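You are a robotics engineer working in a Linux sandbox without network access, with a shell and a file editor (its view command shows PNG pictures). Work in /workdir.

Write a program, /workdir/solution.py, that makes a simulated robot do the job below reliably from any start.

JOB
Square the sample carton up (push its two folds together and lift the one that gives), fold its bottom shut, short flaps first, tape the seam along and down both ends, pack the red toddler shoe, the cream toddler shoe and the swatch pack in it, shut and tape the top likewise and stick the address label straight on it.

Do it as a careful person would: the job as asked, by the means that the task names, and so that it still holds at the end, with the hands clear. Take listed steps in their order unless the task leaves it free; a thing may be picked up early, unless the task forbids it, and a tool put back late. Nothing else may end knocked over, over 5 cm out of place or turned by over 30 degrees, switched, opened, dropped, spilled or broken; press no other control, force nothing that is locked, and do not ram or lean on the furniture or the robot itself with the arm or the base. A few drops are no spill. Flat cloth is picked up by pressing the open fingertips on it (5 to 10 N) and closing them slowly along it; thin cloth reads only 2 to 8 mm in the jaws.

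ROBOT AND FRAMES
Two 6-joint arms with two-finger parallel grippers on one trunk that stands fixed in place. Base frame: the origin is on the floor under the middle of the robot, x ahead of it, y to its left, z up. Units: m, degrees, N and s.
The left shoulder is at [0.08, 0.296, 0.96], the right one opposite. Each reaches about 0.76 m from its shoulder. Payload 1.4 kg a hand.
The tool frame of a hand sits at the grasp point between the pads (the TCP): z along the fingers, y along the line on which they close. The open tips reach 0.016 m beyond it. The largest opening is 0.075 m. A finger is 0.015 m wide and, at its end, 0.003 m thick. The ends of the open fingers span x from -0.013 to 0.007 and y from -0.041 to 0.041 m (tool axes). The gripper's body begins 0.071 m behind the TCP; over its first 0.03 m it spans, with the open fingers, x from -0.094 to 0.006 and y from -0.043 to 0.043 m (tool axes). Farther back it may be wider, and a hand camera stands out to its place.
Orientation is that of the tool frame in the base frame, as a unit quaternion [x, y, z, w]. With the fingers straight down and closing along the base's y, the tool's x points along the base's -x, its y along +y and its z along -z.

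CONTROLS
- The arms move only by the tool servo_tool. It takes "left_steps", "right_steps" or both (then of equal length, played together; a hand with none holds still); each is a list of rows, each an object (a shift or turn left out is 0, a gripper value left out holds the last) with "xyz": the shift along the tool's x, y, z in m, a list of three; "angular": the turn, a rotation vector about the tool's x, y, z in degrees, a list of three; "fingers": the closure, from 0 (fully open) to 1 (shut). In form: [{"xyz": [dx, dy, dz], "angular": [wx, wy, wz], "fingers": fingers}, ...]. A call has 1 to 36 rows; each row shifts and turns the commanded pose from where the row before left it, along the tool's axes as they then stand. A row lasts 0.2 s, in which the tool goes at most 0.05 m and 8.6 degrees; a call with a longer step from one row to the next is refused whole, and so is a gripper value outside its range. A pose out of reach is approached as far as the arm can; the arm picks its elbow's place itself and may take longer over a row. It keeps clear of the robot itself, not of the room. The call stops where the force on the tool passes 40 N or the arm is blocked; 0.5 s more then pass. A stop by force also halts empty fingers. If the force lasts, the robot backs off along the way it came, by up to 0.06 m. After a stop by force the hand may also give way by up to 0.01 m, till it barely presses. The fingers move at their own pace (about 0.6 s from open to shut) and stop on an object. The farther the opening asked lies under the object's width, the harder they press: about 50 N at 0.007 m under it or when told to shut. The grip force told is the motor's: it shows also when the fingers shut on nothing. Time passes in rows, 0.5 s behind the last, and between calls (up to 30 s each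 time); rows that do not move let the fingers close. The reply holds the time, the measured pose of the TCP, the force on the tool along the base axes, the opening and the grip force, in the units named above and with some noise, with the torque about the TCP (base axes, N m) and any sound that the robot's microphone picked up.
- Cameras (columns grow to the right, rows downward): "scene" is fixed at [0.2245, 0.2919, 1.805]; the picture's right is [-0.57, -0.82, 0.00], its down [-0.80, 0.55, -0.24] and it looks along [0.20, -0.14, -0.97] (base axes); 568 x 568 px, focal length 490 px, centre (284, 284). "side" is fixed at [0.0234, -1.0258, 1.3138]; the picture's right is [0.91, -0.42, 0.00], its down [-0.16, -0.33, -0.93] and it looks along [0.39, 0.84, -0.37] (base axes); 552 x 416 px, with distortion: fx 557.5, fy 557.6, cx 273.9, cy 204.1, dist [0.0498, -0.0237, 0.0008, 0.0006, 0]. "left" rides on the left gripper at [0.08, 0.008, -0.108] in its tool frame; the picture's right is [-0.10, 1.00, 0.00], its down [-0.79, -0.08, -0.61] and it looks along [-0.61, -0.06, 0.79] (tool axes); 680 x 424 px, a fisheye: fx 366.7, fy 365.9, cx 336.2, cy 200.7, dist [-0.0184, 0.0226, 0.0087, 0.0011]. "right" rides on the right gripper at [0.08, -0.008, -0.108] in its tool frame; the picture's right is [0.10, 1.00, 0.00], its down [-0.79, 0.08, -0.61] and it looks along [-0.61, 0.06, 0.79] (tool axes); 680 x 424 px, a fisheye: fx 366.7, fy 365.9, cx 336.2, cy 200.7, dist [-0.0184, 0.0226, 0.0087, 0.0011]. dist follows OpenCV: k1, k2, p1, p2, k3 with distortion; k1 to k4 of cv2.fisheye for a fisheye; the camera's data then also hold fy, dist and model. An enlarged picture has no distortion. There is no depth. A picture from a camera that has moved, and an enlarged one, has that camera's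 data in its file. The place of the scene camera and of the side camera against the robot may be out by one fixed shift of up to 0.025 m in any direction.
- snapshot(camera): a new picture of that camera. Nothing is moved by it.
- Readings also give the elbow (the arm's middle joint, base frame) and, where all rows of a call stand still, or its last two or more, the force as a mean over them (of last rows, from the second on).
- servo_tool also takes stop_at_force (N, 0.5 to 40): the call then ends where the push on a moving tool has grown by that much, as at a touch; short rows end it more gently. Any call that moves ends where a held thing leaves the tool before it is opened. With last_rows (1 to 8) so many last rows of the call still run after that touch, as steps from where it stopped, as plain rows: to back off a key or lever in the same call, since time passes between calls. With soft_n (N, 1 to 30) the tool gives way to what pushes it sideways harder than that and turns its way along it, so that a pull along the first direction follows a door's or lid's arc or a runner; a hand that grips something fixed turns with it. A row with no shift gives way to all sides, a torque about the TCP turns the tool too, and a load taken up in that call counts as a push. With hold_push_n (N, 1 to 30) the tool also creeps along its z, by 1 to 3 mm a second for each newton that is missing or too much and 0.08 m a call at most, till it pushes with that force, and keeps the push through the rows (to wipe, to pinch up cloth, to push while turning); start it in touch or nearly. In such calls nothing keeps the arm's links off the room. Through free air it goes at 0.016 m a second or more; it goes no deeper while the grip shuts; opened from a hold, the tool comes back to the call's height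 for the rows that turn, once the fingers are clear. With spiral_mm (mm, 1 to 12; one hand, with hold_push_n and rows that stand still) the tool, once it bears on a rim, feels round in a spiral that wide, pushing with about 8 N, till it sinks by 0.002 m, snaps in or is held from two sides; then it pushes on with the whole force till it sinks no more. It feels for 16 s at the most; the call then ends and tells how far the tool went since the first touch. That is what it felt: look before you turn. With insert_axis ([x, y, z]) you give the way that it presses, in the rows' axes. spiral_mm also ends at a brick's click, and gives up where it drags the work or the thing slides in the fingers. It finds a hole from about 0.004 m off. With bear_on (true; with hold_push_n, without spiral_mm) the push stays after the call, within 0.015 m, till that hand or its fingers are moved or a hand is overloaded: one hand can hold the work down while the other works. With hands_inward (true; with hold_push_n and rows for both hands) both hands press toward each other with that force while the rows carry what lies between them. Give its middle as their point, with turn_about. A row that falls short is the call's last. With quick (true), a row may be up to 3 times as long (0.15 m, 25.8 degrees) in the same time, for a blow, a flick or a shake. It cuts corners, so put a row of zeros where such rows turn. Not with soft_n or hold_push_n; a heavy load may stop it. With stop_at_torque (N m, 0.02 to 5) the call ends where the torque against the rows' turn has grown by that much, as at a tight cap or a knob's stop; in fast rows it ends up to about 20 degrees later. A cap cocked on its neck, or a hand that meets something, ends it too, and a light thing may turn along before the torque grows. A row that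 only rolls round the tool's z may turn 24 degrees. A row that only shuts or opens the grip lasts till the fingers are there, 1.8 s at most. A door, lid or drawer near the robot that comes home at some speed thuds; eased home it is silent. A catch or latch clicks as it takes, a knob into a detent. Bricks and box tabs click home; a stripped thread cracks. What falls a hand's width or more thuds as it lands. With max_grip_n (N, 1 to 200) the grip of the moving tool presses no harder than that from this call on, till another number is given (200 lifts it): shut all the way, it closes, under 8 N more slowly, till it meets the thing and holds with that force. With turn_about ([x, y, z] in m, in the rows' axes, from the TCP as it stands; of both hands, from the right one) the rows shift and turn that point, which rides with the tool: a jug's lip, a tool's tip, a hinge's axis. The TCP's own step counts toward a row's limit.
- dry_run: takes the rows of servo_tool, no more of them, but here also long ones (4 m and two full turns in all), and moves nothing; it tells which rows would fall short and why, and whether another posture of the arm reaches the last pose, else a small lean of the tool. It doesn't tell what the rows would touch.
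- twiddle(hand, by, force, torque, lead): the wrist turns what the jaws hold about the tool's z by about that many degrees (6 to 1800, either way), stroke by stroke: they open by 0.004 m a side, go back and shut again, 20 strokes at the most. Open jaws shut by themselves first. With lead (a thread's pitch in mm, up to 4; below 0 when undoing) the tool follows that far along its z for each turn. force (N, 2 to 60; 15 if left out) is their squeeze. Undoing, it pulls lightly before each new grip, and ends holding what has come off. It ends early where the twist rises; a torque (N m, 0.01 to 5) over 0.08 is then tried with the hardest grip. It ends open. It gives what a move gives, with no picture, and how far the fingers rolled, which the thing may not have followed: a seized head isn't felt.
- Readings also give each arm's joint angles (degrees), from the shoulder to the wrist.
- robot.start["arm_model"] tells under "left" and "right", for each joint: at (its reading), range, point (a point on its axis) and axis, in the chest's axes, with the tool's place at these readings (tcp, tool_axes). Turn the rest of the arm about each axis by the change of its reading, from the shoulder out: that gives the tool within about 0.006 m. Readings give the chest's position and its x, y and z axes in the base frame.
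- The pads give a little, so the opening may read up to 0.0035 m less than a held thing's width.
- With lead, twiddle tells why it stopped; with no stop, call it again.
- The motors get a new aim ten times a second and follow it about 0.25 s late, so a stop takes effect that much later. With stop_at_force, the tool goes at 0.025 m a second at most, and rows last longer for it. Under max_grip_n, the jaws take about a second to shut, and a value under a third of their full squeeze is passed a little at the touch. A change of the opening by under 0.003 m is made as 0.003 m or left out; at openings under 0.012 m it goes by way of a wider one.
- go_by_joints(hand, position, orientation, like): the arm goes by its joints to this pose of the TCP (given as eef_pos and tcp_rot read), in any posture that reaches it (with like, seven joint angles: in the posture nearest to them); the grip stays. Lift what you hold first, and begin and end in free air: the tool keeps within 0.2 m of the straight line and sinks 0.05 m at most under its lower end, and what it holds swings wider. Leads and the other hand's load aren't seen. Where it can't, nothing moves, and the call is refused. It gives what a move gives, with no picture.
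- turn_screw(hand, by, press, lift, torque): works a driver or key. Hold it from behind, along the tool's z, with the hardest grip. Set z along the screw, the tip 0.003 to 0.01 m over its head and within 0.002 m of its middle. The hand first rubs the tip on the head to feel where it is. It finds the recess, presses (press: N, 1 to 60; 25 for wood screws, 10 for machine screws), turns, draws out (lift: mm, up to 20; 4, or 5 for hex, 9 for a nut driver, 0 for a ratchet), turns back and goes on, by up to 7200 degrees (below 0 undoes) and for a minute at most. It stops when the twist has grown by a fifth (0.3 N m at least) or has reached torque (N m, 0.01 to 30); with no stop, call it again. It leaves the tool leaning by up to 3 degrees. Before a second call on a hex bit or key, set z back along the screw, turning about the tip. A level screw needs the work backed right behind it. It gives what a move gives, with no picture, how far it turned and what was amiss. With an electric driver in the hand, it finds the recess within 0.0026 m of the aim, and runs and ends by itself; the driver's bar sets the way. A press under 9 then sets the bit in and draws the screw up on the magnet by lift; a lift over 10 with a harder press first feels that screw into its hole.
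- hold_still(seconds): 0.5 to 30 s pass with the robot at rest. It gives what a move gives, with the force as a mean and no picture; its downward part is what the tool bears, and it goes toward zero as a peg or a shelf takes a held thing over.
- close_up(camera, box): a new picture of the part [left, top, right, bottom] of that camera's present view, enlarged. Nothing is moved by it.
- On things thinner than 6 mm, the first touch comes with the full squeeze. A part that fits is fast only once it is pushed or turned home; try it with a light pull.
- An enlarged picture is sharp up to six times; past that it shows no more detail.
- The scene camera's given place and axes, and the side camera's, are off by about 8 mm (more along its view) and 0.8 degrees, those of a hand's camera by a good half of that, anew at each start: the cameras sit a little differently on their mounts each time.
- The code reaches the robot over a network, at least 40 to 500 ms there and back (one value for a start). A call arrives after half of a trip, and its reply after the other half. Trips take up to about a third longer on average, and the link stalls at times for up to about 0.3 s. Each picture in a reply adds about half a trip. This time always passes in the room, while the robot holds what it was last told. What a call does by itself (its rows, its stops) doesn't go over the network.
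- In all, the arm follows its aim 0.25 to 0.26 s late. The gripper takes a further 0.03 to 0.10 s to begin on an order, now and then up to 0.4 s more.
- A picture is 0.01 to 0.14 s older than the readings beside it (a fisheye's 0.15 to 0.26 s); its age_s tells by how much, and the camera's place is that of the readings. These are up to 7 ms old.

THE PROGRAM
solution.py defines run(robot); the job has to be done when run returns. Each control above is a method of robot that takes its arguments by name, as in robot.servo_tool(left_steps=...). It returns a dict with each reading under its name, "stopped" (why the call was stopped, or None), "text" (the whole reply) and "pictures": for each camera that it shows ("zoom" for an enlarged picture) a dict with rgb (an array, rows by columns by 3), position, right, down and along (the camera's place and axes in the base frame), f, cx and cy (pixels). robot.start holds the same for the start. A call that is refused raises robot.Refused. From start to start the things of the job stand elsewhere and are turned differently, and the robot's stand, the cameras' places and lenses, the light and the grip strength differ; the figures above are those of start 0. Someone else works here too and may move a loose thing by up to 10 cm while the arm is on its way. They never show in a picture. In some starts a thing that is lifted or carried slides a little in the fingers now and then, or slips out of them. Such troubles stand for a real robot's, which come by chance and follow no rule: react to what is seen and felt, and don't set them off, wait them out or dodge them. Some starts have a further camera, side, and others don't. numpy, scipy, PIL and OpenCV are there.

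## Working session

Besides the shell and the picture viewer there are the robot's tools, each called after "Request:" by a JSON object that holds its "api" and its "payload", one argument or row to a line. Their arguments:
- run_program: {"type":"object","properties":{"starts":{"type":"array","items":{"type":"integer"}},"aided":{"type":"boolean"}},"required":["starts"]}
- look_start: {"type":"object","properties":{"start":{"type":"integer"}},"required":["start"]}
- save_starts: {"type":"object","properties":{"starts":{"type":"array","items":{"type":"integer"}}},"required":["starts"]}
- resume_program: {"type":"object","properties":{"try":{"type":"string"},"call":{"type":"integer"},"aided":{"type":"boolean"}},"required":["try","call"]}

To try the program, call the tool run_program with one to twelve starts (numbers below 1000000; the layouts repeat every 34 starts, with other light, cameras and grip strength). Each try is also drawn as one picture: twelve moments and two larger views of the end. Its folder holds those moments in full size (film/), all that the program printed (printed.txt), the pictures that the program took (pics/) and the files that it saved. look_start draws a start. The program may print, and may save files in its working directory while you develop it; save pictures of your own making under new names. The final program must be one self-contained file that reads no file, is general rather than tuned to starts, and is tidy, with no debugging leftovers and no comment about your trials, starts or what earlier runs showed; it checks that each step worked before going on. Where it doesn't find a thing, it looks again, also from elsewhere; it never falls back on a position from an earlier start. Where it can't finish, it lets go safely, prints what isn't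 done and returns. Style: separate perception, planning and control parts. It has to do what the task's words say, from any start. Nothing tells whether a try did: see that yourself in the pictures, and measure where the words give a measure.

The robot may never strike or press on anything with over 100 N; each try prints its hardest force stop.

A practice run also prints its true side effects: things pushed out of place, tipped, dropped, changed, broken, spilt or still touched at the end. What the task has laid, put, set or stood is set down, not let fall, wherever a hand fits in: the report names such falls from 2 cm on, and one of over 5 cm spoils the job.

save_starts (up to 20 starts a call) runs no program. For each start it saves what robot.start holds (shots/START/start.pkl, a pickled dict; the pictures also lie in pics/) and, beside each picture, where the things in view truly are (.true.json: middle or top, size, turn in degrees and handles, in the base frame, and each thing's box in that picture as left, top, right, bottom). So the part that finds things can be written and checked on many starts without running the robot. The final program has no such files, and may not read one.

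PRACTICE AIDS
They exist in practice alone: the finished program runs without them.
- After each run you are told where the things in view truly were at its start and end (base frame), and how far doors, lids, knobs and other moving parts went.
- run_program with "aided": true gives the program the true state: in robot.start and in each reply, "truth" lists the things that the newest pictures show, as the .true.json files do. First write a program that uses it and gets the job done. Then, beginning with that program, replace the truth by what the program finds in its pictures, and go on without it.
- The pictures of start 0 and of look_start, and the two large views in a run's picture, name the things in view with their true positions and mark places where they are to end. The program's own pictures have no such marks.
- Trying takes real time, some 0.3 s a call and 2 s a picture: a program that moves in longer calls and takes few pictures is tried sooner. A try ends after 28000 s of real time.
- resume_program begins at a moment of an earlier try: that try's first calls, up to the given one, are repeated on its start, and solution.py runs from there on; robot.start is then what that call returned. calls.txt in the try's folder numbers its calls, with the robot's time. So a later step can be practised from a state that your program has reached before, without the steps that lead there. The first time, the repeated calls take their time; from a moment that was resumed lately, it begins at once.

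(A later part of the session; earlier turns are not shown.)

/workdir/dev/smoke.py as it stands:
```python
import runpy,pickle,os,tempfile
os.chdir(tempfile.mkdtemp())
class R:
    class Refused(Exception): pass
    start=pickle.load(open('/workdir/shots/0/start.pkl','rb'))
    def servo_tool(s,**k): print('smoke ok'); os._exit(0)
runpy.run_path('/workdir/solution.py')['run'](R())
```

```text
truly, parts that move: sample carton right bottom flap turns from 90 (shut) to 0 (open) degrees: -0 at the start, -0 to 162 on the way, 89.7 at the end; sample carton back bottom flap turns from 90 (shut) to 0 (open) degrees: 0 at the start, -6.7 to 90.4 on the way, 90 at the end; sample carton back wall turns from 90 (shut) to 0 (open) degrees: 178 at the start, 45 to 178 on the way, 89 at the end; sample carton left bottom flap turns from 90 (shut) to 0 (open) degrees: 0 at the start, 0 to 148.9 on the way, 89.7 at the end; sample carton front bottom flap turns from 90 (shut) to 0 (open) degrees: 0 at the start, 0 to 90.6 on the way, 90 at the end; sample carton left wall turns from 90 (shut) to 0 (open) degrees: 2 at the start, 2 to 135 on the way, 91 at the end; sample carton left top flap turns from 90 (shut) to 0 (open) degrees: 0 at the start, -0.5 to 115.1 on the way, 90 at the end; sample carton back top flap turns from 90 (shut) to 0 (open) degrees: 0 at the start, -0.9 to 90.3 on the way, 90.1 at the end
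Trying again: the fingers missed the swatch pack.
Trying again: the roller has left the carton.
Trying again: a flap does not go down.
Trying again: a flap does not go down.
Trying again: a flap does not go down.
Trying again: a flap does not go down.
Trying again: a flap does not go down.
FAILED 14 tape the top GivenUp(Trouble('a flap does not go down'))

start 142: the program ran to its end; ended at 1563 s after 550 calls; force stops 0; side effects: none; picture: runs/075_start142/film.png
truly, at the start (base frame, m): toddler shoe middle [0.427, 0.28, 0.762], turned -4.0 degrees; sample carton inside top [0.286, -0.027, 0.828], turned -90.0 degrees; toddler shoe middle [0.474, 0.439, 0.763], turned 127.0 degrees; swatch pack middle [0.31, 0.474, 0.752], turned -150.0 degrees; address label middle [0.423, -0.44, 0.815], turned -57.0 degrees; sample carton left bottom flap middle [0.241, 0.008, 0.749], turned to 0.0 degrees (shut 90.0, open 0.0); sample carton front bottom flap middle [0.237, -0.027, 0.742], turned to 0.0 degrees (shut 90.0, open 0.0); sample carton left wall middle [0.331, 0.009, 0.749], turned to 2.0 degrees (shut 90.0, open 0.0); sample carton back bottom flap middle [0.237, -0.197, 0.752], turned to 0.0 degrees (shut 90.0, open 0.0); sample carton back wall middle [0.331, -0.196, 0.752], turned to 178.0 degrees (shut 90.0, open 0.0); sample carton left top flap middle [0.42, 0.009, 0.749], turned to 0.0 degrees (shut 90.0, open 0.0); sample carton front top flap middle [0.424, -0.026, 0.742], turned to 0.0 degrees (shut 90.0, open 0.0); sample carton right bottom flap middle [0.241, -0.232, 0.745], turned to -0.0 degrees (shut 90.0, open 0.0); sample carton right wall middle [0.331, -0.232, 0.745], turned to 2.0 degrees (shut 90.0, open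 0.0); red tape gun middle [0.409, 0.151, 0.769], turned 9.0 degrees; sample carton back top flap middle [0.425, -0.196, 0.752], turned to 0.0 degrees (shut 90.0, open 0.0)
truly, at the end (base frame, m): sample carton middle [0.331, -0.093, 0.792], turned 56.0 degrees; toddler shoe middle [0.399, -0.084, 0.768], turned 52.0 degrees; sample carton inside top [0.403, -0.142, 0.748], turned 56.0 degrees; toddler shoe middle [0.45, -0.133, 0.768], turned -123.0 degrees; swatch pack middle [0.36, -0.21, 0.76], turned 58.0 degrees; address label middle [0.368, -0.113, 0.845], turned -33.0 degrees; label feeder middle [0.445, -0.426, 0.777], turned -57.0 degrees; sample carton left wall middle [0.335, -0.242, 0.792], turned to 89.5 degrees (shut 90.0, open 0.0); sample carton left top flap middle [0.359, -0.206, 0.839], turned to 89.9 degrees (shut 90.0, open 0.0); cream jar middle [0.289, -0.813, 0.763], turned -88.0 degrees
truly, parts that move: sample carton left bottom flap turns from 90 (shut) to 0 (open) degrees: 0 at the start, 0 to 164.3 on the way, 89.7 at the end; sample carton front bottom flap turns from 90 (shut) to 0 (open) degrees: 0 at the start, -1.5 to 90.8 on the way, 90 at the end; sample carton left wall turns from 90 (shut) to 0 (open) degrees: 2 at the start, 2 to 135 on the way, 89.5 at the end; sample carton back bottom flap turns from 90 (shut) to 0 (open) degrees: 0 at the start, -18.7 to 90.8 on the way, 90 at the end; sample carton back wall turns from 90 (shut) to 0 (open) degrees: 178 at the start, 45 to 178 on the way, 90.5 at the end; sample carton left top flap turns from 90 (shut) to 0 (open) degrees: 0 at the start, -2 to 115.3 on the way, 89.9 at the end; sample carton front top flap turns from 90 (shut) to 0 (open) degrees: 0 at the start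, -0.3 to 90.3 on the way, 89.9 at the end; sample carton right bottom flap turns from 90 (shut) to 0 (open) degrees: -0 at the start, -0 to 157 on the way, 89.7 at the end
done 1562.9

start 143: the program ran to its end; ended at 1427 s after 542 calls; force stops 0; side effects: none; picture: runs/075_start143/film.png
truly, at the start (base frame, m): toddler shoe middle [0.395, 0.512, 0.762], turned -162.0 degrees; sample carton inside top [0.405, 0.054, 0.828], turned -84.0 degrees; toddler shoe middle [0.423, 0.388, 0.763], turned -142.0 degrees; swatch pack middle [0.622, 0.432, 0.752], turned -39.0 degrees; address label middle [0.586, -0.396, 0.815], turned -77.0 degrees; sample carton front bottom flap middle [0.356, 0.049, 0.742], turned to 0.0 degrees (shut 90.0, open 0.0); sample carton left bottom flap middle [0.356, 0.084, 0.749], turned to 0.0 degrees (shut 90.0, open 0.0); sample carton back bottom flap middle [0.373, -0.12, 0.752], turned to 0.0 degrees (shut 90.0, open 0.0); sample carton right bottom flap middle [0.38, -0.155, 0.745], turned to -0.0 degrees (shut 90.0, open 0.0); sample carton left wall middle [0.446, 0.093, 0.749], turned to 2.0 degrees (shut 90.0, open 0.0); red tape gun middle [0.495, 0.226, 0.769], turned 16.0 degrees; sample carton back wall middle [0.466, -0.111, 0.752], turned to 178.0 degrees (shut 90.0, open 0.0); sample carton right wall middle [0.47, -0.146, 0.745], turned to 2.0 degrees (shut 90.0, open 0.0); sample carton left top flap middle [0.535, 0.102, 0.749], turned to 0.0 degrees (shut 90.0, open 0.0); sample carton front top flap middle [0.543, 0.068, 0.742], turned to 0.0 degrees (shut 90.0, open 0.0); sample carton back top flap middle [0.559, -0.101, 0.752], turned to 0.0 degrees (shut 90.0, open 0.0)
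truly, at the end (base frame, m): sample carton middle [0.365, -0.119, 0.792], turned 68.0 degrees; toddler shoe middle [0.427, -0.108, 0.768], turned -114.0 degrees; sample carton inside top [0.445, -0.152, 0.748], turned 68.0 degrees; toddler shoe middle [0.481, -0.13, 0.768], turned -118.0 degrees; swatch pack middle [0.421, -0.223, 0.76], turned -111.0 degrees; address label middle [0.411, -0.136, 0.845], turned -22.0 degrees; sample carton left wall middle [0.399, -0.265, 0.792], turned to 89.8 degrees (shut 90.0, open 0.0); sample carton left top flap middle [0.415, -0.224, 0.839], turned to 89.9 degrees (shut 90.0, open 0.0); cream jar middle [0.427, -0.767, 0.763], turned -85.0 degrees
truly, parts that move: sample carton front bottom flap turns from 90 (shut) to 0 (open) degrees: 0 at the start, 0 to 91 on the way, 90 at the end; sample carton left bottom flap turns from 90 (shut) to 0 (open) degrees: 0 at the start, 0 to 164.3 on the way, 89.7 at the end; sample carton back bottom flap turns from 90 (shut) to 0 (open) degrees: 0 at the start, -4.8 to 91 on the way, 90 at the end; sample carton right bottom flap turns from 90 (shut) to 0 (open) degrees: -0 at the start, -0 to 161.8 on the way, 89.7 at the end; sample carton left wall turns from 90 (shut) to 0 (open) degrees: 2 at the start, 2 to 135 on the way, 89.8 at the end; sample carton back wall turns from 90 (shut) to 0 (open) degrees: 178 at the start, 45 to 178 on the way, 90.2 at the end; sample carton right wall turns from 90 (shut) to 0 (open) degrees: 2 at the start, 2 to 135 on the way, 89.8 at the end; sample carton left top flap turns from 90 (shut) to 0 (open) degrees: 0 at the start, -2.4 to 110 on the way, 89.9 at the end
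Trying again: what the fingers held has left them.
Trying again: what the fingers held has left them.
done 1427.3

start 144: the program ran to its end; ended at 1527 s after 518 calls; force stops 0; side effects: none; picture: runs/075_start144/film.png
truly, at the start (base frame, m): toddler shoe middle [0.318, 0.349, 0.762], turned 1.0 degrees; sample carton inside top [0.34, 0.043, 0.828], turned -91.0 degrees; toddler shoe middle [0.535, 0.468, 0.763], turned -95.0 degrees; swatch pack middle [0.447, 0.458, 0.752], turned -164.0 degrees; address label middle [0.345, -0.347, 0.815], turned -91.0 degrees; label feeder middle [0.371, -0.347, 0.777], turned -91.0 degrees; sample carton right bottom flap middle [0.292, -0.161, 0.745], turned to -0.0 degrees (shut 90.0, open 0.0); sample carton right wall middle [0.382, -0.162, 0.745], turned to 2.0 degrees (shut 90.0, open 0.0); sample carton back bottom flap middle [0.289, -0.126, 0.752], turned to 0.0 degrees (shut 90.0, open 0.0); sample carton back wall middle [0.383, -0.127, 0.752], turned to 178.0 degrees (shut 90.0, open 0.0); sample carton right top flap middle [0.472, -0.163, 0.745], turned to -0.0 degrees (shut 90.0, open 0.0); sample carton back top flap middle [0.476, -0.128, 0.752], turned to 0.0 degrees (shut 90.0, open 0.0); cream jar middle [0.244, -0.741, 0.763], turned -91.0 degrees; red tape gun middle [0.4, 0.232, 0.769], turned 9.0 degrees; buffing brush middle [0.321, -0.777, 0.761], turned -87.0 degrees
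truly, at the end (base frame, m): sample carton middle [0.331, -0.058, 0.792], turned 59.0 degrees; toddler shoe middle [0.402, -0.044, 0.768], turned 58.0 degrees; sample carton inside top [0.406, -0.102, 0.748], turned 59.0 degrees; toddler shoe middle [0.459, -0.082, 0.768], turned -117.0 degrees; swatch pack middle [0.361, -0.17, 0.76], turned 60.0 degrees; address label middle [0.372, -0.084, 0.845], turned -32.0 degrees; cream jar middle [0.244, -0.741, 0.763], turned -91.0 degrees; label feeder middle [0.371, -0.347, 0.777], turned -91.0 degrees; buffing brush middle [0.321, -0.777, 0.761], turned -87.0 degrees; cream jar middle [0.243, -0.821, 0.763], turned -91.0 degrees; sample carton left wall middle [0.344, -0.208, 0.792], turned to 90.1 degrees (shut 90.0, open 0.0); sample carton left top flap middle [0.366, -0.17, 0.839], turned to 89.9 degrees (shut 90.0, open 0.0)
truly, parts that move: sample carton right bottom flap turns from 90 (shut) to 0 (open) degrees: -0 at the start, -0 to 157.3 on the way, 89.7 at the end; sample carton right wall turns from 90 (shut) to 0 (open) degrees: 2 at the start, 2 to 135 on the way, 90.1 at the end; sample carton back bottom flap turns from 90 (shut) to 0 (open) degrees: 0 at the start, -5 to 90.7 on the way, 90 at the end; sample carton back wall turns from 90 (shut) to 0 (open) degrees: 178 at the start, 45 to 178 on the way, 89.9 at the end; sample carton right top flap turns from 90 (shut) to 0 (open) degrees: -0 at the start, -1.2 to 115 on the way, 89.9 at the end; sample carton back top flap turns from 90 (shut) to 0 (open) degrees: 0 at the start, -2.2 to 90.3 on the way, 90.1 at the end; sample carton left bottom flap turns from 90 (shut) to 0 (open) degrees: 0 at the start, 0 to 161.9 on the way, 89.7 at the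 end; sample carton front bottom flap turns from 90 (shut) to 0 (open) degrees: 0 at the start, 0 to 90.7 on the way, 90 at the end
done 1526.1

start 145: the program ran to its end; ended at 1455 s after 534 calls; force stops 0; side effects: none; picture: runs/075_start145/film.png
truly, at the start (base frame, m): toddler shoe middle [0.387, 0.256, 0.762], turned -6.0 degrees; sample carton inside top [0.429, -0.037, 0.828], turned -111.0 degrees; toddler shoe middle [0.562, 0.297, 0.763], turned -11.0 degrees; swatch pack middle [0.367, 0.369, 0.752], turned -173.0 degrees; address label middle [0.35, -0.445, 0.815], turned -98.0 degrees; sample carton back bottom flap middle [0.322, -0.178, 0.752], turned to 0.0 degrees (shut 90.0, open 0.0); sample carton right bottom flap middle [0.313, -0.212, 0.745], turned to -0.0 degrees (shut 90.0, open 0.0); sample carton back wall middle [0.41, -0.211, 0.752], turned to 178.0 degrees (shut 90.0, open 0.0); sample carton front bottom flap middle [0.383, -0.019, 0.742], turned to 0.0 degrees (shut 90.0, open 0.0); sample carton left bottom flap middle [0.399, 0.012, 0.749], turned to 0.0 degrees (shut 90.0, open 0.0); sample carton left wall middle [0.483, -0.02, 0.749], turned to 2.0 degrees (shut 90.0, open 0.0); sample carton back top flap middle [0.497, -0.245, 0.752], turned to 0.0 degrees (shut 90.0, open 0.0); red tape gun middle [0.465, 0.132, 0.769], turned 8.0 degrees; sample carton front top flap middle [0.558, -0.086, 0.742], turned to 0.0 degrees (shut 90.0, open 0.0); sample carton left top flap middle [0.567, -0.052, 0.749], turned to 0.0 degrees (shut 90.0, open 0.0); label feeder middle [0.376, -0.448, 0.777], turned -98.0 degrees
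truly, at the end (base frame, m): sample carton middle [0.449, -0.072, 0.792], turned 93.0 degrees; toddler shoe middle [0.501, -0.025, 0.768], turned 90.0 degrees; sample carton inside top [0.536, -0.067, 0.748], turned 93.0 degrees; toddler shoe middle [0.565, -0.021, 0.769], turned 91.0 degrees; swatch pack middle [0.538, -0.148, 0.76], turned 93.0 degrees; address label middle [0.489, -0.056, 0.845], turned 2.0 degrees; label feeder middle [0.376, -0.448, 0.777], turned -98.0 degrees; cream jar middle [0.284, -0.837, 0.763], turned -92.0 degrees
truly, parts that move: sample carton back bottom flap turns from 90 (shut) to 0 (open) degrees: 0 at the start, -5.5 to 90.7 on the way, 90 at the end; sample carton right bottom flap turns from 90 (shut) to 0 (open) degrees: -0 at the start, -0 to 163.3 on the way, 89.7 at the end; sample carton back wall turns from 90 (shut) to 0 (open) degrees: 178 at the start, 45 to 178 on the way, 89.8 at the end; sample carton front bottom flap turns from 90 (shut) to 0 (open) degrees: 0 at the start, 0 to 90.7 on the way, 90 at the end; sample carton left bottom flap turns from 90 (shut) to 0 (open) degrees: 0 at the start, 0 to 153.7 on the way, 89.7 at the end; sample carton left wall turns from 90 (shut) to 0 (open) degrees: 2 at the start, 2 to 135 on the way, 90.2 at the end; sample carton back top flap turns from 90 (shut) to 0 (open) degrees: 0 at the start, -1.4 to 90.3 on the way, 90.2 at the end; sample carton front top flap turns from 90 (shut) to 0 (open) degrees: 0 at the start, -0.5 to 90.3 on the way, 90 at the end
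done 1454.3

start 146: the program ran to its end; ended at 1622 s after 625 calls; force stops 0; side effects: none; picture: runs/075_start146/film.png
truly, at the start (base frame, m): toddler shoe middle [0.318, 0.299, 0.762], turned 175.0 degrees; sample carton inside top [0.302, -0.075, 0.828], turned -97.0 degrees; toddler shoe middle [0.48, 0.311, 0.763], turned 55.0 degrees; swatch pack middle [0.625, 0.227, 0.752], turned 16.0 degrees; address label middle [0.284, -0.442, 0.815], turned -93.0 degrees; sample carton back wall middle [0.327, -0.249, 0.752], turned to 178.0 degrees (shut 90.0, open 0.0); sample carton back top flap middle [0.42, -0.26, 0.752], turned to 0.0 degrees (shut 90.0, open 0.0); sample carton left wall middle [0.35, -0.045, 0.749], turned to 2.0 degrees (shut 90.0, open 0.0); sample carton front top flap middle [0.439, -0.091, 0.742], turned to 0.0 degrees (shut 90.0, open 0.0); sample carton back bottom flap middle [0.234, -0.238, 0.752], turned to 0.0 degrees (shut 90.0, open 0.0); sample carton left top flap middle [0.439, -0.056, 0.749], turned to 0.0 degrees (shut 90.0, open 0.0); sample carton right top flap middle [0.412, -0.294, 0.745], turned to -0.0 degrees (shut 90.0, open 0.0); sample carton front bottom flap middle [0.253, -0.07, 0.742], turned to 0.0 degrees (shut 90.0, open 0.0); sample carton left bottom flap middle [0.261, -0.035, 0.749], turned to 0.0 degrees (shut 90.0, open 0.0); sample carton right bottom flap middle [0.233, -0.274, 0.745], turned to -0.0 degrees (shut 90.0, open 0.0); label feeder middle [0.31, -0.443, 0.777], turned -93.0 degrees
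truly, at the end (base frame, m): sample carton middle [0.317, -0.132, 0.792], turned 64.0 degrees; toddler shoe middle [0.378, -0.128, 0.768], turned -116.0 degrees; sample carton inside top [0.395, -0.17, 0.748], turned 64.0 degrees; toddler shoe middle [0.434, -0.146, 0.769], turned 67.0 degrees; swatch pack middle [0.366, -0.245, 0.76], turned -116.0 degrees; address label middle [0.36, -0.151, 0.845], turned -26.0 degrees; label feeder middle [0.31, -0.443, 0.777], turned -93.0 degrees; sample carton left wall middle [0.341, -0.281, 0.792], turned to 90.9 degrees (shut 90.0, open 0.0); sample carton left top flap middle [0.361, -0.243, 0.839], turned to 89.9 degrees (shut 90.0, open 0.0); cream jar middle [0.154, -0.846, 0.763], turned -96.0 degrees; sample carton left bottom flap middle [0.361, -0.243, 0.745], turned to 89.7 degrees (shut 90.0, open 0.0); sample carton front top flap middle [0.356, -0.151, 0.843], turned to 89.9 degrees (shut 90.0, open 0.0)
truly, parts that move: sample carton back wall turns from 90 (shut) to 0 (open) degrees: 178 at the start, 45 to 178 on the way, 89.1 at the end; sample carton back top flap turns from 90 (shut) to 0 (open) degrees: 0 at the start, -2.6 to 90.3 on the way, 90.1 at the end; sample carton left wall turns from 90 (shut) to 0 (open) degrees: 2 at the start, 2 to 135 on the way, 90.9 at the end; sample carton front top flap turns from 90 (shut) to 0 (open) degrees: 0 at the start, -0.4 to 90.3 on the way, 89.9 at the end; sample carton back bottom flap turns from 90 (shut) to 0 (open) degrees: 0 at the start, -3.7 to 90.5 on the way, 90 at the end; sample carton left top flap turns from 90 (shut) to 0 (open) degrees: 0 at the start, -0.4 to 114.2 on the way, 89.9 at the end; sample carton right top flap turns from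 90 (shut) to 0 (open) degrees: -0 at the start, -0 to 115.2 on the way, 89.9 at the end; sample carton front bottom flap turns from 90 (shut) to 0 (open) degrees: 0 at the start, 0 to 90.7 on the way, 90 at the end
Trying again: what the fingers held has left them.
Trying again: what the fingers held has left them.
done 1621.8
```

```bash
cd /workdir; ls; ls tries 2>/dev/null | tail -15; wc -l src/*.py; cat mk.sh; cat t.sh; cat v.sh
```

```text
__pycache__
an
b.sh
bak
dev
last.sh
mk.sh
mont.py
pics
plot.py
py.sh
runs
shots
solution.py
sq.sh
src
start0
t.sh
u.sh
v.sh
   406 src/a_geometry.py
   585 src/b_perception.py
   865 src/c_planning.py
   207 src/d_control.py
   824 src/e_job.py
  2887 total
#!/bin/bash
cd /workdir; (cat src/[a-e]_*.py; echo "RES='$RES'.split(); STOP=${STOP:-99}; HELP=${HELP:-1}; SHOTS=${SHOTS:-1}; RETRY=${RETRY:-0}"; cat dev/h.py $EXTRA) > solution.py && python3 -m py_compile solution.py
[ -n "$RES" ] || python3 -u dev/smoke.py
#!/bin/bash
# t.sh NNN S from to [regex]: compact trace between two calls
awk -v a=$3 -v b=$4 '{if($1+0>0)c=$1+0; if($1=="pic")c=$2+0} c>=a&&c<=b' /workdir/runs/$1_start$2/trace.txt | grep -v '^ *[0-9]* *[0-9]*s settle' | grep -E "${5:-.}" | sed -E 's/follow.travel/f/; s/tape_left_half/T/; s/stand_aside/aside/; s/\.tries//; s/ +/ /g; s/^ ?([0-9]+) [0-9]+s/\1/; s/ [bt]:[-01,]*( |$)/ /g; s/ [bt]:[-01,]*( |$)/ /g; s/close_up scene|snapshot//' | cut -c1-170
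#!/bin/bash
# v.sh RUN START STEP [exclude regex] : compact trace of one step
sed -n "/=== $3 /,/=== $(($3+1)) /p" /workdir/runs/$1_start$2/trace.txt | grep -Ev "pic |settle|follow|come\.|===${4:+|$4}" | sed -E 's/ b:[-0-9,]*//g; s/ +[0-9]+s / /; s/ t-?[0-9]+ w[0-9]+//; s/fold\.//; s/ +/ /g; s/ 79[123]\]/]/; s/tape_left_half/T/; s/lay_strip/L/; s/take2\.//' | awk '{k=""; if(match($0,/ c\[[^]]*\] h-?[0-9]*/)){k=substr($0,RSTART,RLENGTH); if(k==p) $0=substr($0,1,RSTART-1) substr($0,RSTART+RLENGTH); p=k} if(match($0,/ t:[-0-9,]*/)){k=substr($0,RSTART,RLENGTH); if(k==q) $0=substr($0,1,RSTART-1) substr($0,RSTART+RLENGTH); q=k} print}' | cut -c1-${W:-100}
```

```bash
cd /workdir; cat src/e_job.py
```

```text
# ======================================================================================================
# JOB
# ======================================================================================================

FINDERS = {'gun': find_gun, 'label': find_label_on_feeder, 'red shoe': find_red_shoe, 'cream shoe': find_cream_shoe,
           'swatch pack': find_swatch}
SIGHTS = ((25, 30, 0), (0, 12, 0), (-5, 5, 45), (25, 10, 90), (5, 30, 90))
TRIES = 6
FLAP_BEGUN, FLAP_DOWN = 28, 40
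SWAYS = (0, 0.007, -0.007, 0.012, -0.012)


class GivenUp(Trouble):
    """A step has failed in all of its tries."""


def retried(step):
    """A step that is begun anew after a mishap."""
    def tries(job, *arguments):
        for mishaps in itertools.count():
            job.mishaps = mishaps
            try:
                return step(job, *arguments)
            except GivenUp:
                raise
            except Trouble as trouble:
                if mishaps == TRIES - 1:
                    raise GivenUp(trouble) from trouble
                print(f'Trying again: {trouble}.')
            job.let_go()
            if job.carton:
                job.see_carton(job.carton, *job.hoped)

    return tries


def feasible(stroke, limit=2):
    if stroke.strain > limit:
        raise Trouble('the arms have no room for it')
    return stroke


def carry(phases, names, old, new):
    """Makes phases follow work that has gone from one place to another."""
    for name in names:
        phases[name] = {hand: [aim.carried(old, new) for aim in path] for hand, path in phases[name].items()}


class Missed(Trouble):
    """The fingers have shut on something of the wrong width."""


class Stubbed(Trouble):
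    """A finger has come down on the thing that it was to pass."""


@dataclass
class Held:
    """A thing in a hand, with the phases that take it from its place and balls round it."""
    name: str
    hand: str
    phases: dict
    balls: np.ndarray


@dataclass
class Trim:
    """What a way is shifted by after it has gone amiss: to either side in turn, farther on, and higher up."""
    sways: int = 0
    farther: float = 0.0
    higher: float = 0.0

    @property
    def aside(self):
        return SWAYS[self.sways % len(SWAYS)]


class Job:
    def __init__(self, robot):
        self.arms, self.eyes = Arms(robot), Eyes(robot)
        self.bench = Bench((0, 1), {})
        self.carton = self.station = self.held = self.gun_home = None
        self.hoped, self.mishaps = [], 0
        self.flaps_free = self.strip_laid = self.gun_taken = False
        self.roller_trim, self.grasp_trim, self.label_bite = Trim(), Trim(), 0.011

    def steps(self):
        return [('find the things', self.survey),
                ('square the carton up', self.square),
                ('stand it bottom up', self.stand_up),
                ('fold the short bottom flaps', partial(self.fold_short_flaps, 152)),
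                ('fold the long bottom flaps', self.fold_long_flaps),
                ('tape the bottom', self.tape),
                ('lay the carton down', partial(self.tip, True)),
                ('stand it on its bottom', partial(self.tip, False)),
                ('pack the swatch pack', partial(self.pack, 'swatch pack', (0.081, 0))),
                ('turn the free end to the right', self.turn_round),
                ('pack the red shoe', partial(self.pack, 'red shoe', (0.041, 0.034))),
                ('pack the cream shoe', partial(self.pack, 'cream shoe', (0.041, -0.031))),
                ('fold the short top flaps', partial(self.fold_short_flaps, 110)),
                ('fold the long top flaps', self.fold_long_flaps),
                ('tape the top', self.tape),
                ('stick the label on', self.stick_label),
                ('press the label down', self.press_label)]

    # --- Getting about ---

    def load(self, hand):
        return self.held.balls if self.held and self.held.hand == hand else NO_BALLS

    def balls(self, *hands):
        arms = self.arms
        return np.vstack([arm_balls(hand, arms.true_joints(hand), arms.opening(hand), self.load(hand)) for hand in hands or SIDE])

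    def travel(self, goals):
        """Takes hands to their goals round all that stands in the way: together if they can, else one by one."""
        arms = self.arms
        carried = [self.held.name] if self.held and self.held.name != 'label' else []
        boxes = self.bench.boxes(*carried) + (self.carton.boxes() if self.carton else [UNSEEN_THINGS])

        def route(hand, other):
            goal = goals[hand]
            return find_route(hand, arms.true_joints(hand), inverse(hand, goal.tcp, goal.axes)[0].clip(JOINT_LOW, JOINT_HIGH),
                              max(goal.opening, arms.opening(hand)), self.load(hand), boxes, other)

        def swept(hand, way):
            return arm_balls(hand, way, FULL_OPENING, self.load(hand))

        def aims(hand, way):
            """The fingers stay as they are until they are well away."""
            early = replace(goals[hand], opening=arms.aim[hand].opening)
            return [aim_of(hand, joints, early if index < len(way) / 2 else goals[hand]) for index, joints in enumerate(way)] + [goals[hand]]

        def follow(ways):
            every = 3 if max(np.abs(np.diff(way, axis=0)).max() for way in ways.values()) < 2.5 else 1
            arms.move({hand: aims(hand, way[every:-1:every]) for hand, way in ways.items()}, step=0.025 if self.held else 0.04, swing=8)

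        if len(goals) == 2:
            ways = {hand: route(hand, NO_BALLS)[0] for hand in goals}
            first, second = (swept(*item) for item in ways.items())
            gaps = gap_between(first, second)
            out_of_step = np.r_[gap_between(first[3:], second[:-3]), gap_between(first[:-3], second[3:])]
            if min(*gaps, *out_of_step) > min(0.03, gaps[0] - 0.003, gaps[-1] - 0.003):
                return follow(ways)
        for hand in sorted(goals, key=lambda hand: -SIDE[hand] * (goals[hand].tcp - arms.pose(hand)[0])[1]):
            follow({hand: route(hand, self.balls(of_hand(hand, 'right', 'left')))[0]})

    def stand_aside(self, *hands, swing=55):
        self.travel({hand: aside(hand, swing) for hand in hands or SIDE})

    def come(self, paths):
        self.travel({hand: path[0] for hand, path in paths.items()})
        if any(path[1:] for path in paths.values()):
            self.arms.move({hand: path[1:] or path for hand, path in paths.items()}, step=0.018)
        self.arms.settle(*paths)
        if any(np.linalg.norm(self.arms.lag(hand)) > 0.025 for hand in paths):
            raise Blocked('a hand does not get to its place')

    def ready(self, plan):
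        """The stroke of a plan; the carton is first shifted if the arms have too little room for it where it stands."""
        stroke = plan(self.carton, self.bench)
        for _ in range(2):
            better = stroke if stroke.sound else best_place(plan, self.carton, self.bench)
            if better.strain > stroke.strain - 0.15:
                break
            self.shift(better.place)
            stroke = plan(self.carton, self.bench)
        return feasible(stroke)

    def draw_back(self):
        """Both hands stop pushing and leave the work the way their fingers came."""
        def way_out(hand):
            aim, empty = self.arms.where(hand), not self.held or self.held.hand != hand
            if empty:
                aim = replace(aim, weight=0.0, opening=min(self.arms.opening(hand) + 0.008, FULL_OPENING))
            if isinstance(self.carton, Carton) and self.carton.upper == OPEN and self.carton.hollow().distance(aim.tcp) < -0.015:
                return [aim, aim.shifted(UP * (self.carton.rim + FLAP + 0.05 - aim.tcp[2]))]
            way = [aim.shifted(UP * up - aim.axes[:, 2] * back * empty) for up, back in ((0.004, 0.05), (0.04, 0.06))]
            return [aim] + [clear for clear in way if inverse(hand, clear.tcp, clear.axes)[1] > 0]

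        with suppress(Blocked):
            self.arms.work({hand: way_out(hand) for hand in SIDE})

    def let_go(self):
        """Frees the hands after a mishap; what they still hold goes back to its place."""
        for _ in range(3):
            if self.held and not self.holds(self.held.name, self.held.hand):
                self.held = None
            self.draw_back()
            with suppress(Blocked):
                if self.held:
                    self.put_back()
                return self.stand_aside()
        raise Trouble('the hands do not get free')

    # --- Looking ---

    def look(self, centre, radius):
        return self.eyes.zoom(centre, radius, self.balls())

    def hand_view(self, hand):
        return self.eyes.hand_view(hand, self.arms.pose(hand), self.arms.read_pose(hand))

    def see_carton(self, *states):
        """Finds the carton in one of these states, the first being the one expected."""
        self.carton = states[0]
        for swing, radius, least in ((None, 0.25, 0.86), (45, 0.28, 0.8), (85, 0.42, 0.62)):
            if swing:
                self.stand_aside(swing=swing)
            look = self.look(at_height(self.carton.centre, TABLE + 0.08), radius + 0.04 * isinstance(self.carton, FlatCarton))
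            found = find_carton(look, *states, least=least)
            if found:
                fallen = isinstance(found, Carton) and found.lying and found.shear < -82
                self.carton, self.hoped = found.flattened() if fallen else found, []
                return
        raise Trouble('the carton is not as it should be')

    def long_flap_angles(self):
        for swing in (None, 60, 95):
            if swing:
                self.stand_aside(swing=swing)
            look = self.look(self.carton.middle, 0.25)
            angles = [flap_angle(look, self.carton, way * self.carton.across) for way in (-1, 1)]
            if None not in angles:
                return angles
        raise Trouble('the flaps are not to be seen')

    def search(self, known):
        """Looks for a thing: where it was, then all over the table with the arms out of the way, then from the hands."""
        if known:
            yield self.look(known.centre, 0.2)
        for swing in (95, 60):
            self.stand_aside(swing=swing)
            if known:
                yield self.look(known.centre, 0.25)
            yield from (self.look(np.array([x, y, TABLE]), 0.3) for y in (0.42, 0.15, -0.12, -0.4) for x in (0.44, 0.68))
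        spots = [np.array([x, y, TABLE]) for y in (0.42, 0.17, -0.4) for x in (0.33, 0.46, 0.6)]
        for spot in [known.centre] + spots if known else spots:
            stroke = plan_peek(spot, self.bench, self.carton.boxes())
            if stroke.strain < 1:
                (hand,) = stroke.phases['come']
                self.come(stroke.phases['come'])
                yield self.eyes.from_above(self.hand_view(hand))

    def see_thing(self, name, looks=()):
        for look in itertools.chain(looks, self.search(self.bench.things.get(name))):
            found = FINDERS[name](look)
            if found:
                self.bench.things[name] = found
                return found
        raise Trouble(f'the {name} is nowhere to be seen')

    @retried
    def calibrate(self):
        arms, eyes = self.arms, self.eyes
        for swing in (70, 100):
            self.stand_aside(swing=swing)
            flat = find_flat_carton(eyes.overview(self.balls())) or find_flat_carton(self.look(np.array([0.45, -0.1, TABLE]), 0.4))
            if flat:
                break
        else:
            raise Trouble('the carton is nowhere to be seen')
        hand_looks = {hand: [] for hand in SIDE}
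        for angles in SIGHTS:
            stroke = plan_sight(flat, self.bench, *angles)
            with suppress(Blocked):
                if stroke.strain < 1.5:
                    self.come(stroke.phases['come'])
                    for hand in SIDE:
                        hand_looks[hand].append((eyes.as_read(hand), arms.joints(hand)))
        if len(hand_looks['left']) < 3:
            raise Trouble('the hands do not get a sight of the carton')
        self.stand_aside(swing=95)
        scene_look = self.look(flat.centre, 0.29)
        still = find_carton(scene_look, flat)
        if not still or np.linalg.norm(still.centre - flat.centre) > 0.012:
            raise Trouble('the carton has moved')
        calibration = Calibration(still, scene_look, hand_looks)
        if calibration.solve() < 0.55:
            raise Trouble('the cameras disagree about the carton')
        arms.correct(calibration.arm_error)
        eyes.scene_error, eyes.mount_error = calibration.scene_error, calibration.mount_error
        self.carton = calibration.flat

    def survey(self):
        self.calibrate()
        self.bench.edge = find_table_edge(self.eyes.overview(self.balls()))
        looks = [self.look(np.array([0.46, y, TABLE]), 0.28) for y in (0.32, -0.38)]
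        for name in FINDERS:
            self.see_thing(name, looks)
        self.gun_home = self.bench.things['gun']

    # --- Taking things ---

    def holds(self, name, hand):
        least, most = self.bench.things[name].GRIPPED
        return least < self.arms.opening(hand) < most

    def grasp(self, name, phases, widest=FULL_OPENING):
        arms, (hand,) = self.arms, phases['grasp']
        self.come(phases['reach'])
        arms.move(phases['grasp'], step=0.01)
        if np.linalg.norm(arms.lag(hand)) > 0.014:
            raise Stubbed(f'the fingers do not get round the {name}')
        arms.settle(hand)
        self.pinch(name, phases, widest)

    def pinch(self, name, phases, widest=FULL_OPENING):
        arms, (hand,) = self.arms, phases['grasp']
        arms.grip(hand, 0, self.bench.things[name].SQUEEZE)
        arms.wait(0.5)
        if not self.holds(name, hand) or arms.opening(hand) > widest:
            self.release(phases)
            raise Missed(f'the fingers missed the {name}')

    def lift(self, held, paths, step=0.012):
        self.held = held
        self.arms.work(paths, step)
        if not self.holds(held.name, held.hand):
            raise Trouble(f'the {held.name} slipped out')

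    def open_hand(self, hand, opening):
        self.arms.relieve(hand)
        self.arms.grip(hand, opening)
        self.held = None

    def release(self, phases):
        """Opens the fingers and takes the hand back the way that it came for a thing."""
        (hand,) = phases['grasp']
        way = (phases['reach'][hand] + phases['grasp'][hand])[::-1]
        self.open_hand(hand, way[0].opening)
        self.arms.move({hand: way[1:]}, step=0.02)

    def put_back(self):
        hand, phases = self.held.hand, self.held.phases
        self.come({hand: phases['lift'][hand][::-1]})
        self.arms.work({hand: [replace(phases['grasp'][hand][-1], opening=0)]}, 0.006)
        self.release(phases)

    # --- Moving the carton ---

    def handle(self, stroke):
        """Plays a stroke that needs no feeling, and looks at what came of it."""
< truncated lines 345-485 >
...uare')

    def push_flaps(self, name, paths):
        (self.come if name.startswith('come') else self.arms.work)(paths)
        if any(np.linalg.norm(self.arms.lag(hand)) > (0.015 if name in ('come', 'hold') else 0.028) for hand in paths):
            raise Trouble('a flap does not go down')

    def hope_for_flaps(self, short, near, far):
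        """After a mishap, either long flap may or may not have been folded."""
        outcomes = itertools.product(*({old, new} for old, new in zip(self.carton.upper[1:], (near, far))))
        self.hoped = [replace(self.carton, upper=(short, *long)) for long in outcomes]

    def fold(self, stroke):
        """Folds flaps and keeps them down for a while, so that they spring back less."""
        arms = self.arms
        *work, (_, ease), (_, go) = stroke.phases.items()
        self.hope_for_flaps(*stroke.result.upper)
        for phase in work:
            self.push_flaps(*phase)
        arms.wait(14)
        arms.work(ease)
        arms.move(go, step=0.02)
        self.see_carton(stroke.result)

    @retried
    def fold_short_flaps(self, bend):
        """Both at once; after a mishap, one at a time."""
        backings = SIDE if self.mishaps else [None]
        if self.carton.upper == self.carton.lower == OPEN:
            self.handle(plan_bend(self.carton, self.bench))
        for backing in backings:
            self.fold(self.ready(partial(plan_short_flaps, bend=bend, backing=backing)))

    def straddle(self):
        """Folds one long flap after the other. The first draws the carton along, so it is looked at again in between."""
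        stroke = self.ready(plan_straddle)
        phases = stroke.phases
        self.hope_for_flaps(*SPRUNG)
        for name in ('come', 'hold', 'work', 'leave'):
            self.push_flaps(name, phases.pop(name))
        drawn = replace(self.carton.moved(*-0.014 * self.carton.across[:2]), upper=(90, 0, 57))
        self.stand_aside('right', swing=30)
        self.carton = find_carton(self.look(drawn.middle, 0.25), drawn, least=0.8, most_hidden=0.45) or drawn
        carry(phases, set(phases) - {'yield'}, stroke.place, self.carton)
        self.fold(Stroke(phases, result=replace(self.carton, upper=SPRUNG)))

    @retried
    def fold_long_flaps(self):
        """Till both stay so far down that a hand from above will shut them."""
        short, *long = self.carton.upper
        if self.mishaps or any(long):
            long = self.long_flap_angles()
            self.see_carton(replace(self.carton, upper=(short, *long)))
        if min(long) > FLAP_DOWN:
            return
        if max(long) > FLAP_BEGUN:
            self.fold(self.ready(plan_second_flap))
        elif short < 85 or self.mishaps:
            self.straddle()
        else:
            self.fold(self.ready(plan_long_flaps))
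        if min(self.long_flap_angles()) <= FLAP_DOWN:
            raise Trouble('a long flap stands up again')

    # --- Taping ---

    def tape(self):
        """Two strips that overlap in the middle of the seam, each running down one end."""
        self.flaps_free = True
        self.tape_left_half()
        self.tidy_gun()
        self.turn_round()
        self.tape_left_half()
        self.tidy_gun()

    def tidy_gun(self):
        """Fetches a gun that has slipped on its way back. If that fails, the work can go on until the gun is needed again."""
        try:
            if self.gun_taken:
                self.gun_at_hand()
        except GivenUp as trouble:
            print(f'The tape gun is not back in its place: {trouble}.')
            self.let_go()

    @retried
    def gun_at_hand(self):
        """Finds the gun. Where someone else has put it is its new home; one that has fallen is first brought back."""
        for _ in range(6):
            self.stand_aside('left', swing=95 if self.gun_taken else 55)
            gun = self.see_thing('gun')
            if not gun.cant and not self.gun_taken or gun.is_like(self.gun_home):
                break
            for name, known in self.bench.things.items():
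                self.bench.things[name] = FINDERS[name](self.look(known.centre, 0.25)) or known
            stroke = self.ready(partial(plan_fetch_gun, home=self.gun_home))
            if stroke.result.is_like(gun):
                break
            self.fetch_gun(stroke)
        else:
            raise Trouble('the gun does not lie right')
        self.gun_taken = False
        if np.linalg.norm((gun.centre - self.gun_home.centre)[:2]) > 0.028:
            self.gun_home = gun

    def fetch_gun(self, stroke):
        """The fingers go down as far as they can, for the gun may have fallen on something."""
        arms, phases = self.arms, stroke.phases
        self.come(phases['reach'])
        arms.work(phases['grasp'], 0.008)
        arms.relieve('left')
        self.gun_taken = True
        self.pinch('gun', phases)
        self.lift(Held('gun', 'left', phases, stroke.load), phases['lift'])
        self.travel({'left': phases['over']['left'][0]})
        arms.work(phases['lay'], 0.008)
        opened, *away = phases['go']['left']
        self.open_hand('left', opened.opening)
        self.bench.things['gun'] = stroke.result
        arms.work({'left': away})

    @retried
    def tape_left_half(self):
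        trim = self.roller_trim
        if not self.strip_laid:
            if self.mishaps and self.flaps_free:
                self.fold_long_flaps()
            self.gun_at_hand()
            self.use_gun()
        laid, self.strip_laid = self.strip_laid, False
        end, *seam = taped(self.look(self.carton.middle, 0.2), self.carton, self.carton.top)[:6]
        if not end or not all(seam):
            trim.farther = min(trim.farther + 0.005 * (not end), 0.012)
            trim.sways += not all(seam) or trim.farther > 0.007
            raise Trouble('the tape does not cover the seam')
        self.carton = replace(self.carton, upper=SHUT, shear=0.0)
        if not laid:
            raise Trouble('the tape does not run down the end')

    def use_gun(self):
        """The right hand holds the flaps shut while the left takes the gun, lays a strip and puts the gun back."""
        arms = self.arms
        stroke = self.ready(plan_tape)
        phases, (tilt, make_phases) = stroke.phases, stroke.result
        self.come(phases['come'])
        arms.work(phases['hold'], 0.006)
        if arms.lag('right')[2] < -0.014:
            raise Trouble('the flaps do not shut')
        self.hoped, self.carton = [self.carton], replace(self.carton, upper=SHUT, shear=0.0)
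        self.grasp('gun', phases, widest=0.028)
        self.bench.things['gun'], self.gun_taken = self.gun_home, True
        self.lift(Held('gun', 'left', gun_phases(self.gun_home, tilt), stroke.load), phases['lift'])
        trim = self.roller_trim
        for _ in range(0 if self.strip_laid else 3):
            self.come(make_phases(tilt)['over'])
            middle, axes = Hold.at(Gun.GRIP, tilt).pose(*arms.pose('left'))
            droop, slide = find_held_gun(self.look(middle + axes @ Gun.ROLL, 0.11), middle, axes)
            tilt += 0.8 * droop
            rips = self.lay_strip(make_phases(tilt), self.carton.across * trim.aside - slide)
            if rips is None:
                trim.higher -= 0.009
            elif rips < 2:
                trim.sways += 1
            elif rips == 2:
                trim.higher += 0.006
            else:
                self.strip_laid = True
                break
        self.put_back()
        self.gun_taken = False
        arms.work(phases['release'], 0.008)
        self.see_carton(self.carton, *self.hoped)

    def lay_strip(self, phases, offset):
        """Runs the roller along the seam and down the end.

        Tells how often tape was heard to unroll on the way down, or None if the roller met the end too high and ran back over it.
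        """
        arms, trim, out, across = self.arms, self.roller_trim, -self.carton.along, self.carton.across
        lead, rise, heard = 0.0, 0.0, ''

        def roll(paths, shift=ZERO, most_lag=0.035):
            nonlocal lead, heard
            arms.work({**paths, 'left': [aim.shifted(offset + shift + across * lead + UP * rise) for aim in paths['left']]}, 0.006, 3)
            lead, heard = np.clip(0.4 * lead + 0.6 * arms.lag('left') @ across, -0.012, 0.012), heard + arms.heard
            if np.linalg.norm(arms.lag('left')) > most_lag:
                trim.farther -= 0.007
                raise Trouble('the roller has left the carton')

        def rips():
            return heard[heard.find('rip'):].split('snap')[0].count('rip')

        arms.move({'left': [phases['over']['left'][-1].shifted(offset)]}, step=0.006)
        roll(phases['press'])
        roll(phases['seam'])
        roll(phases['end'], out * (trim.farther + np.clip(arms.lag('left') @ out, -0.015, 0.015)))
        self.flaps_free &= 'rip' not in heard
        rise = trim.higher - arms.lag('left')[2].clip(-0.012, 0.012)
        roll(phases['round'])
        heard = ''
        roll(phases['lean'], most_lag=math.inf)
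        overrun, sunk = np.linalg.norm(arms.lag('left')) > 0.03, arms.lag('left')[2]
        if overrun:
            arms.work({'left': [arms.where('left')]})
            roll(phases['round'])
        else:
            if sunk > 0.001:
                roll({'left': phases['lean']['left'][-1:]}, UP * min(sunk + 0.003, 0.012))
            for aim in phases['leg']['left']:
                roll({'left': [aim]})
            if rips() == 2:
                roll({'left': phases['leg']['left'][-1:]}, -UP * 0.011)
        roll(phases['ease'])
        arms.work(phases['cut'], 0.015)
        arms.move(phases['go'], step=0.02)
        return None if overrun else rips()

    # --- Packing and labelling ---

    @retried
    def pack(self, name, spot):
        arms, trim, is_shoe = self.arms, self.grasp_trim, 'shoe' in name
        self.stand_aside(swing=95)
        if self.carton.hollow().distance(self.see_thing(name).centre) < 0:
            del self.bench.things[name]
            return
        plan = partial(plan_pack, name=name, spot=spot, heelward=trim.farther * is_shoe, sway=trim.aside)
        for _ in range(2):
            if not plan(self.carton, self.bench).reaches('reach', 'grasp'):
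                self.draw_near(name)
        stroke = self.ready(plan)
        phases = stroke.phases
        self.stand_aside('right', swing=95)

        def near_end():
            (middle, axes), (length, _, height) = stroke.result.pose(*arms.pose('left')), self.bench.things[name].SIZE
            return self.hand_view('left'), middle + axes @ (0.022 - length / 2, 0, -height / 2)

        try:
            self.grasp(name, phases)
        except Missed:
            trim.farther = min(trim.farther + 0.006, 0.012)
            raise
        except Stubbed:
            trim.sways += 1
            raise
        self.lift(Held(name, 'left', phases, stroke.load), phases['lift'])
        lifted = near_end() if is_shoe else None
        self.come(phases['over'])
        if lifted and is_background([lifted, near_end()]):
            raise Trouble(f'the {name} is held too near its end')
        for aim in phases['lower']['left']:
            arms.move({'left': [aim]}, step=0.012)
            if arms.lag('left')[2] < -0.015 and arms.point('left')[2] > TABLE + 0.065:
                raise Trouble(f'the {name} does not go in')
        arms.work(phases['set'], 0.004)
        if not self.holds(name, 'left'):
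            raise Trouble(f'the {name} slipped out')
        arms.grip('left', phases['go']['left'][0].opening)
        self.held, self.grasp_trim = None, Trim()
        del self.bench.things[name]
        arms.work(phases['go'], 0.015)
        self.see_carton(self.carton)

    def draw_near(self, name):
        phases = feasible(plan_draw_near(self.carton, self.bench, name)).phases
        self.come(phases['come'])
        self.arms.work(phases['work'], 0.008)
        self.stand_aside(swing=95)
        self.see_thing(name)

    def see_label(self):
        label, self.carton = find_label_on_carton(self.look(self.carton.middle, 0.2), self.carton)
        return label

    @retried
    def stick_label(self):
        arms = self.arms
        self.stand_aside(swing=95)
        if self.mishaps and self.see_label():
            return
        self.see_thing('label')
        stroke = self.ready(partial(plan_label, bite=self.label_bite))
        phases = stroke.phases
        self.stand_aside('left')
        try:
            self.grasp('label', phases)
        except Missed:
            self.label_bite -= 0.006
            raise
        self.lift(Held('label', 'right', phases, np.array([[0, 0, 0.06, 0.05]])), phases['lift'], 0.006)
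        self.come(phases['over'])
        self.held.balls = NO_BALLS
        if find_label_on_feeder(self.look(self.bench.things['label'].centre, 0.22)):
            self.held, self.label_bite = None, self.label_bite + 0.005
            raise Trouble('the fingers missed the label')
        self.lay_label_straight(phases, stroke.result)
        arms.work(phases['touch'], 0.006)
        carry(phases, ('near', 'pin', 'unpin'), stroke.place, self.carton)
        self.come(phases['near'])
        arms.work(phases['pin'], 0.006)
        arms.grip('right', 0.011)
        self.held = None
        arms.work(phases['go'], 0.006)
        arms.work(phases['unpin'])

    def lay_label_straight(self, phases, lay):
        """The label twists in the fingers as it is peeled off, so it is laid loosely, looked at, and lifted again if it lies askew."""
        for last in [False] * 4 + [True]:
            self.arms.move(phases['lay'], step=0.008)
            seen, wanted = self.see_label(), lay(self.carton)
            if last or not seen or abs(seen.heading - wanted.heading) < 2 and abs((seen.centre - wanted.centre) @ wanted.across) < 0.006:
                return
            self.arms.move({'right': phases['lay']['right'][::-1]}, step=0.008)
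            carry(phases, ('lay', 'touch', 'go'), seen, wanted)

    @retried
    def press_label(self):
        self.stand_aside()
        label = self.see_label()
        if label:
            spot = (label.centre - self.carton.centre)[:2] @ self.carton.axes[:2, :2]
            self.handle(self.ready(partial(plan_press_label, spot=spot)))
            self.stand_aside()
            label = self.see_label()
        if not label or abs(label.heading - self.carton.heading) > 8:
            raise GivenUp('the label does not sit straight on the carton')


def run(robot):
    job = Job(robot)
    steps = job.steps()
    for done, (_, step) in enumerate(steps):
        try:
            step()
        except (Trouble, robot.Refused) as trouble:
            with suppress(Trouble, robot.Refused):
                job.let_go()
            print(f'Stopped: {trouble}. Not done: {", ".join(name for name, _ in steps[done:])}.')
            return
    print('The carton is packed, taped and labelled.')
```

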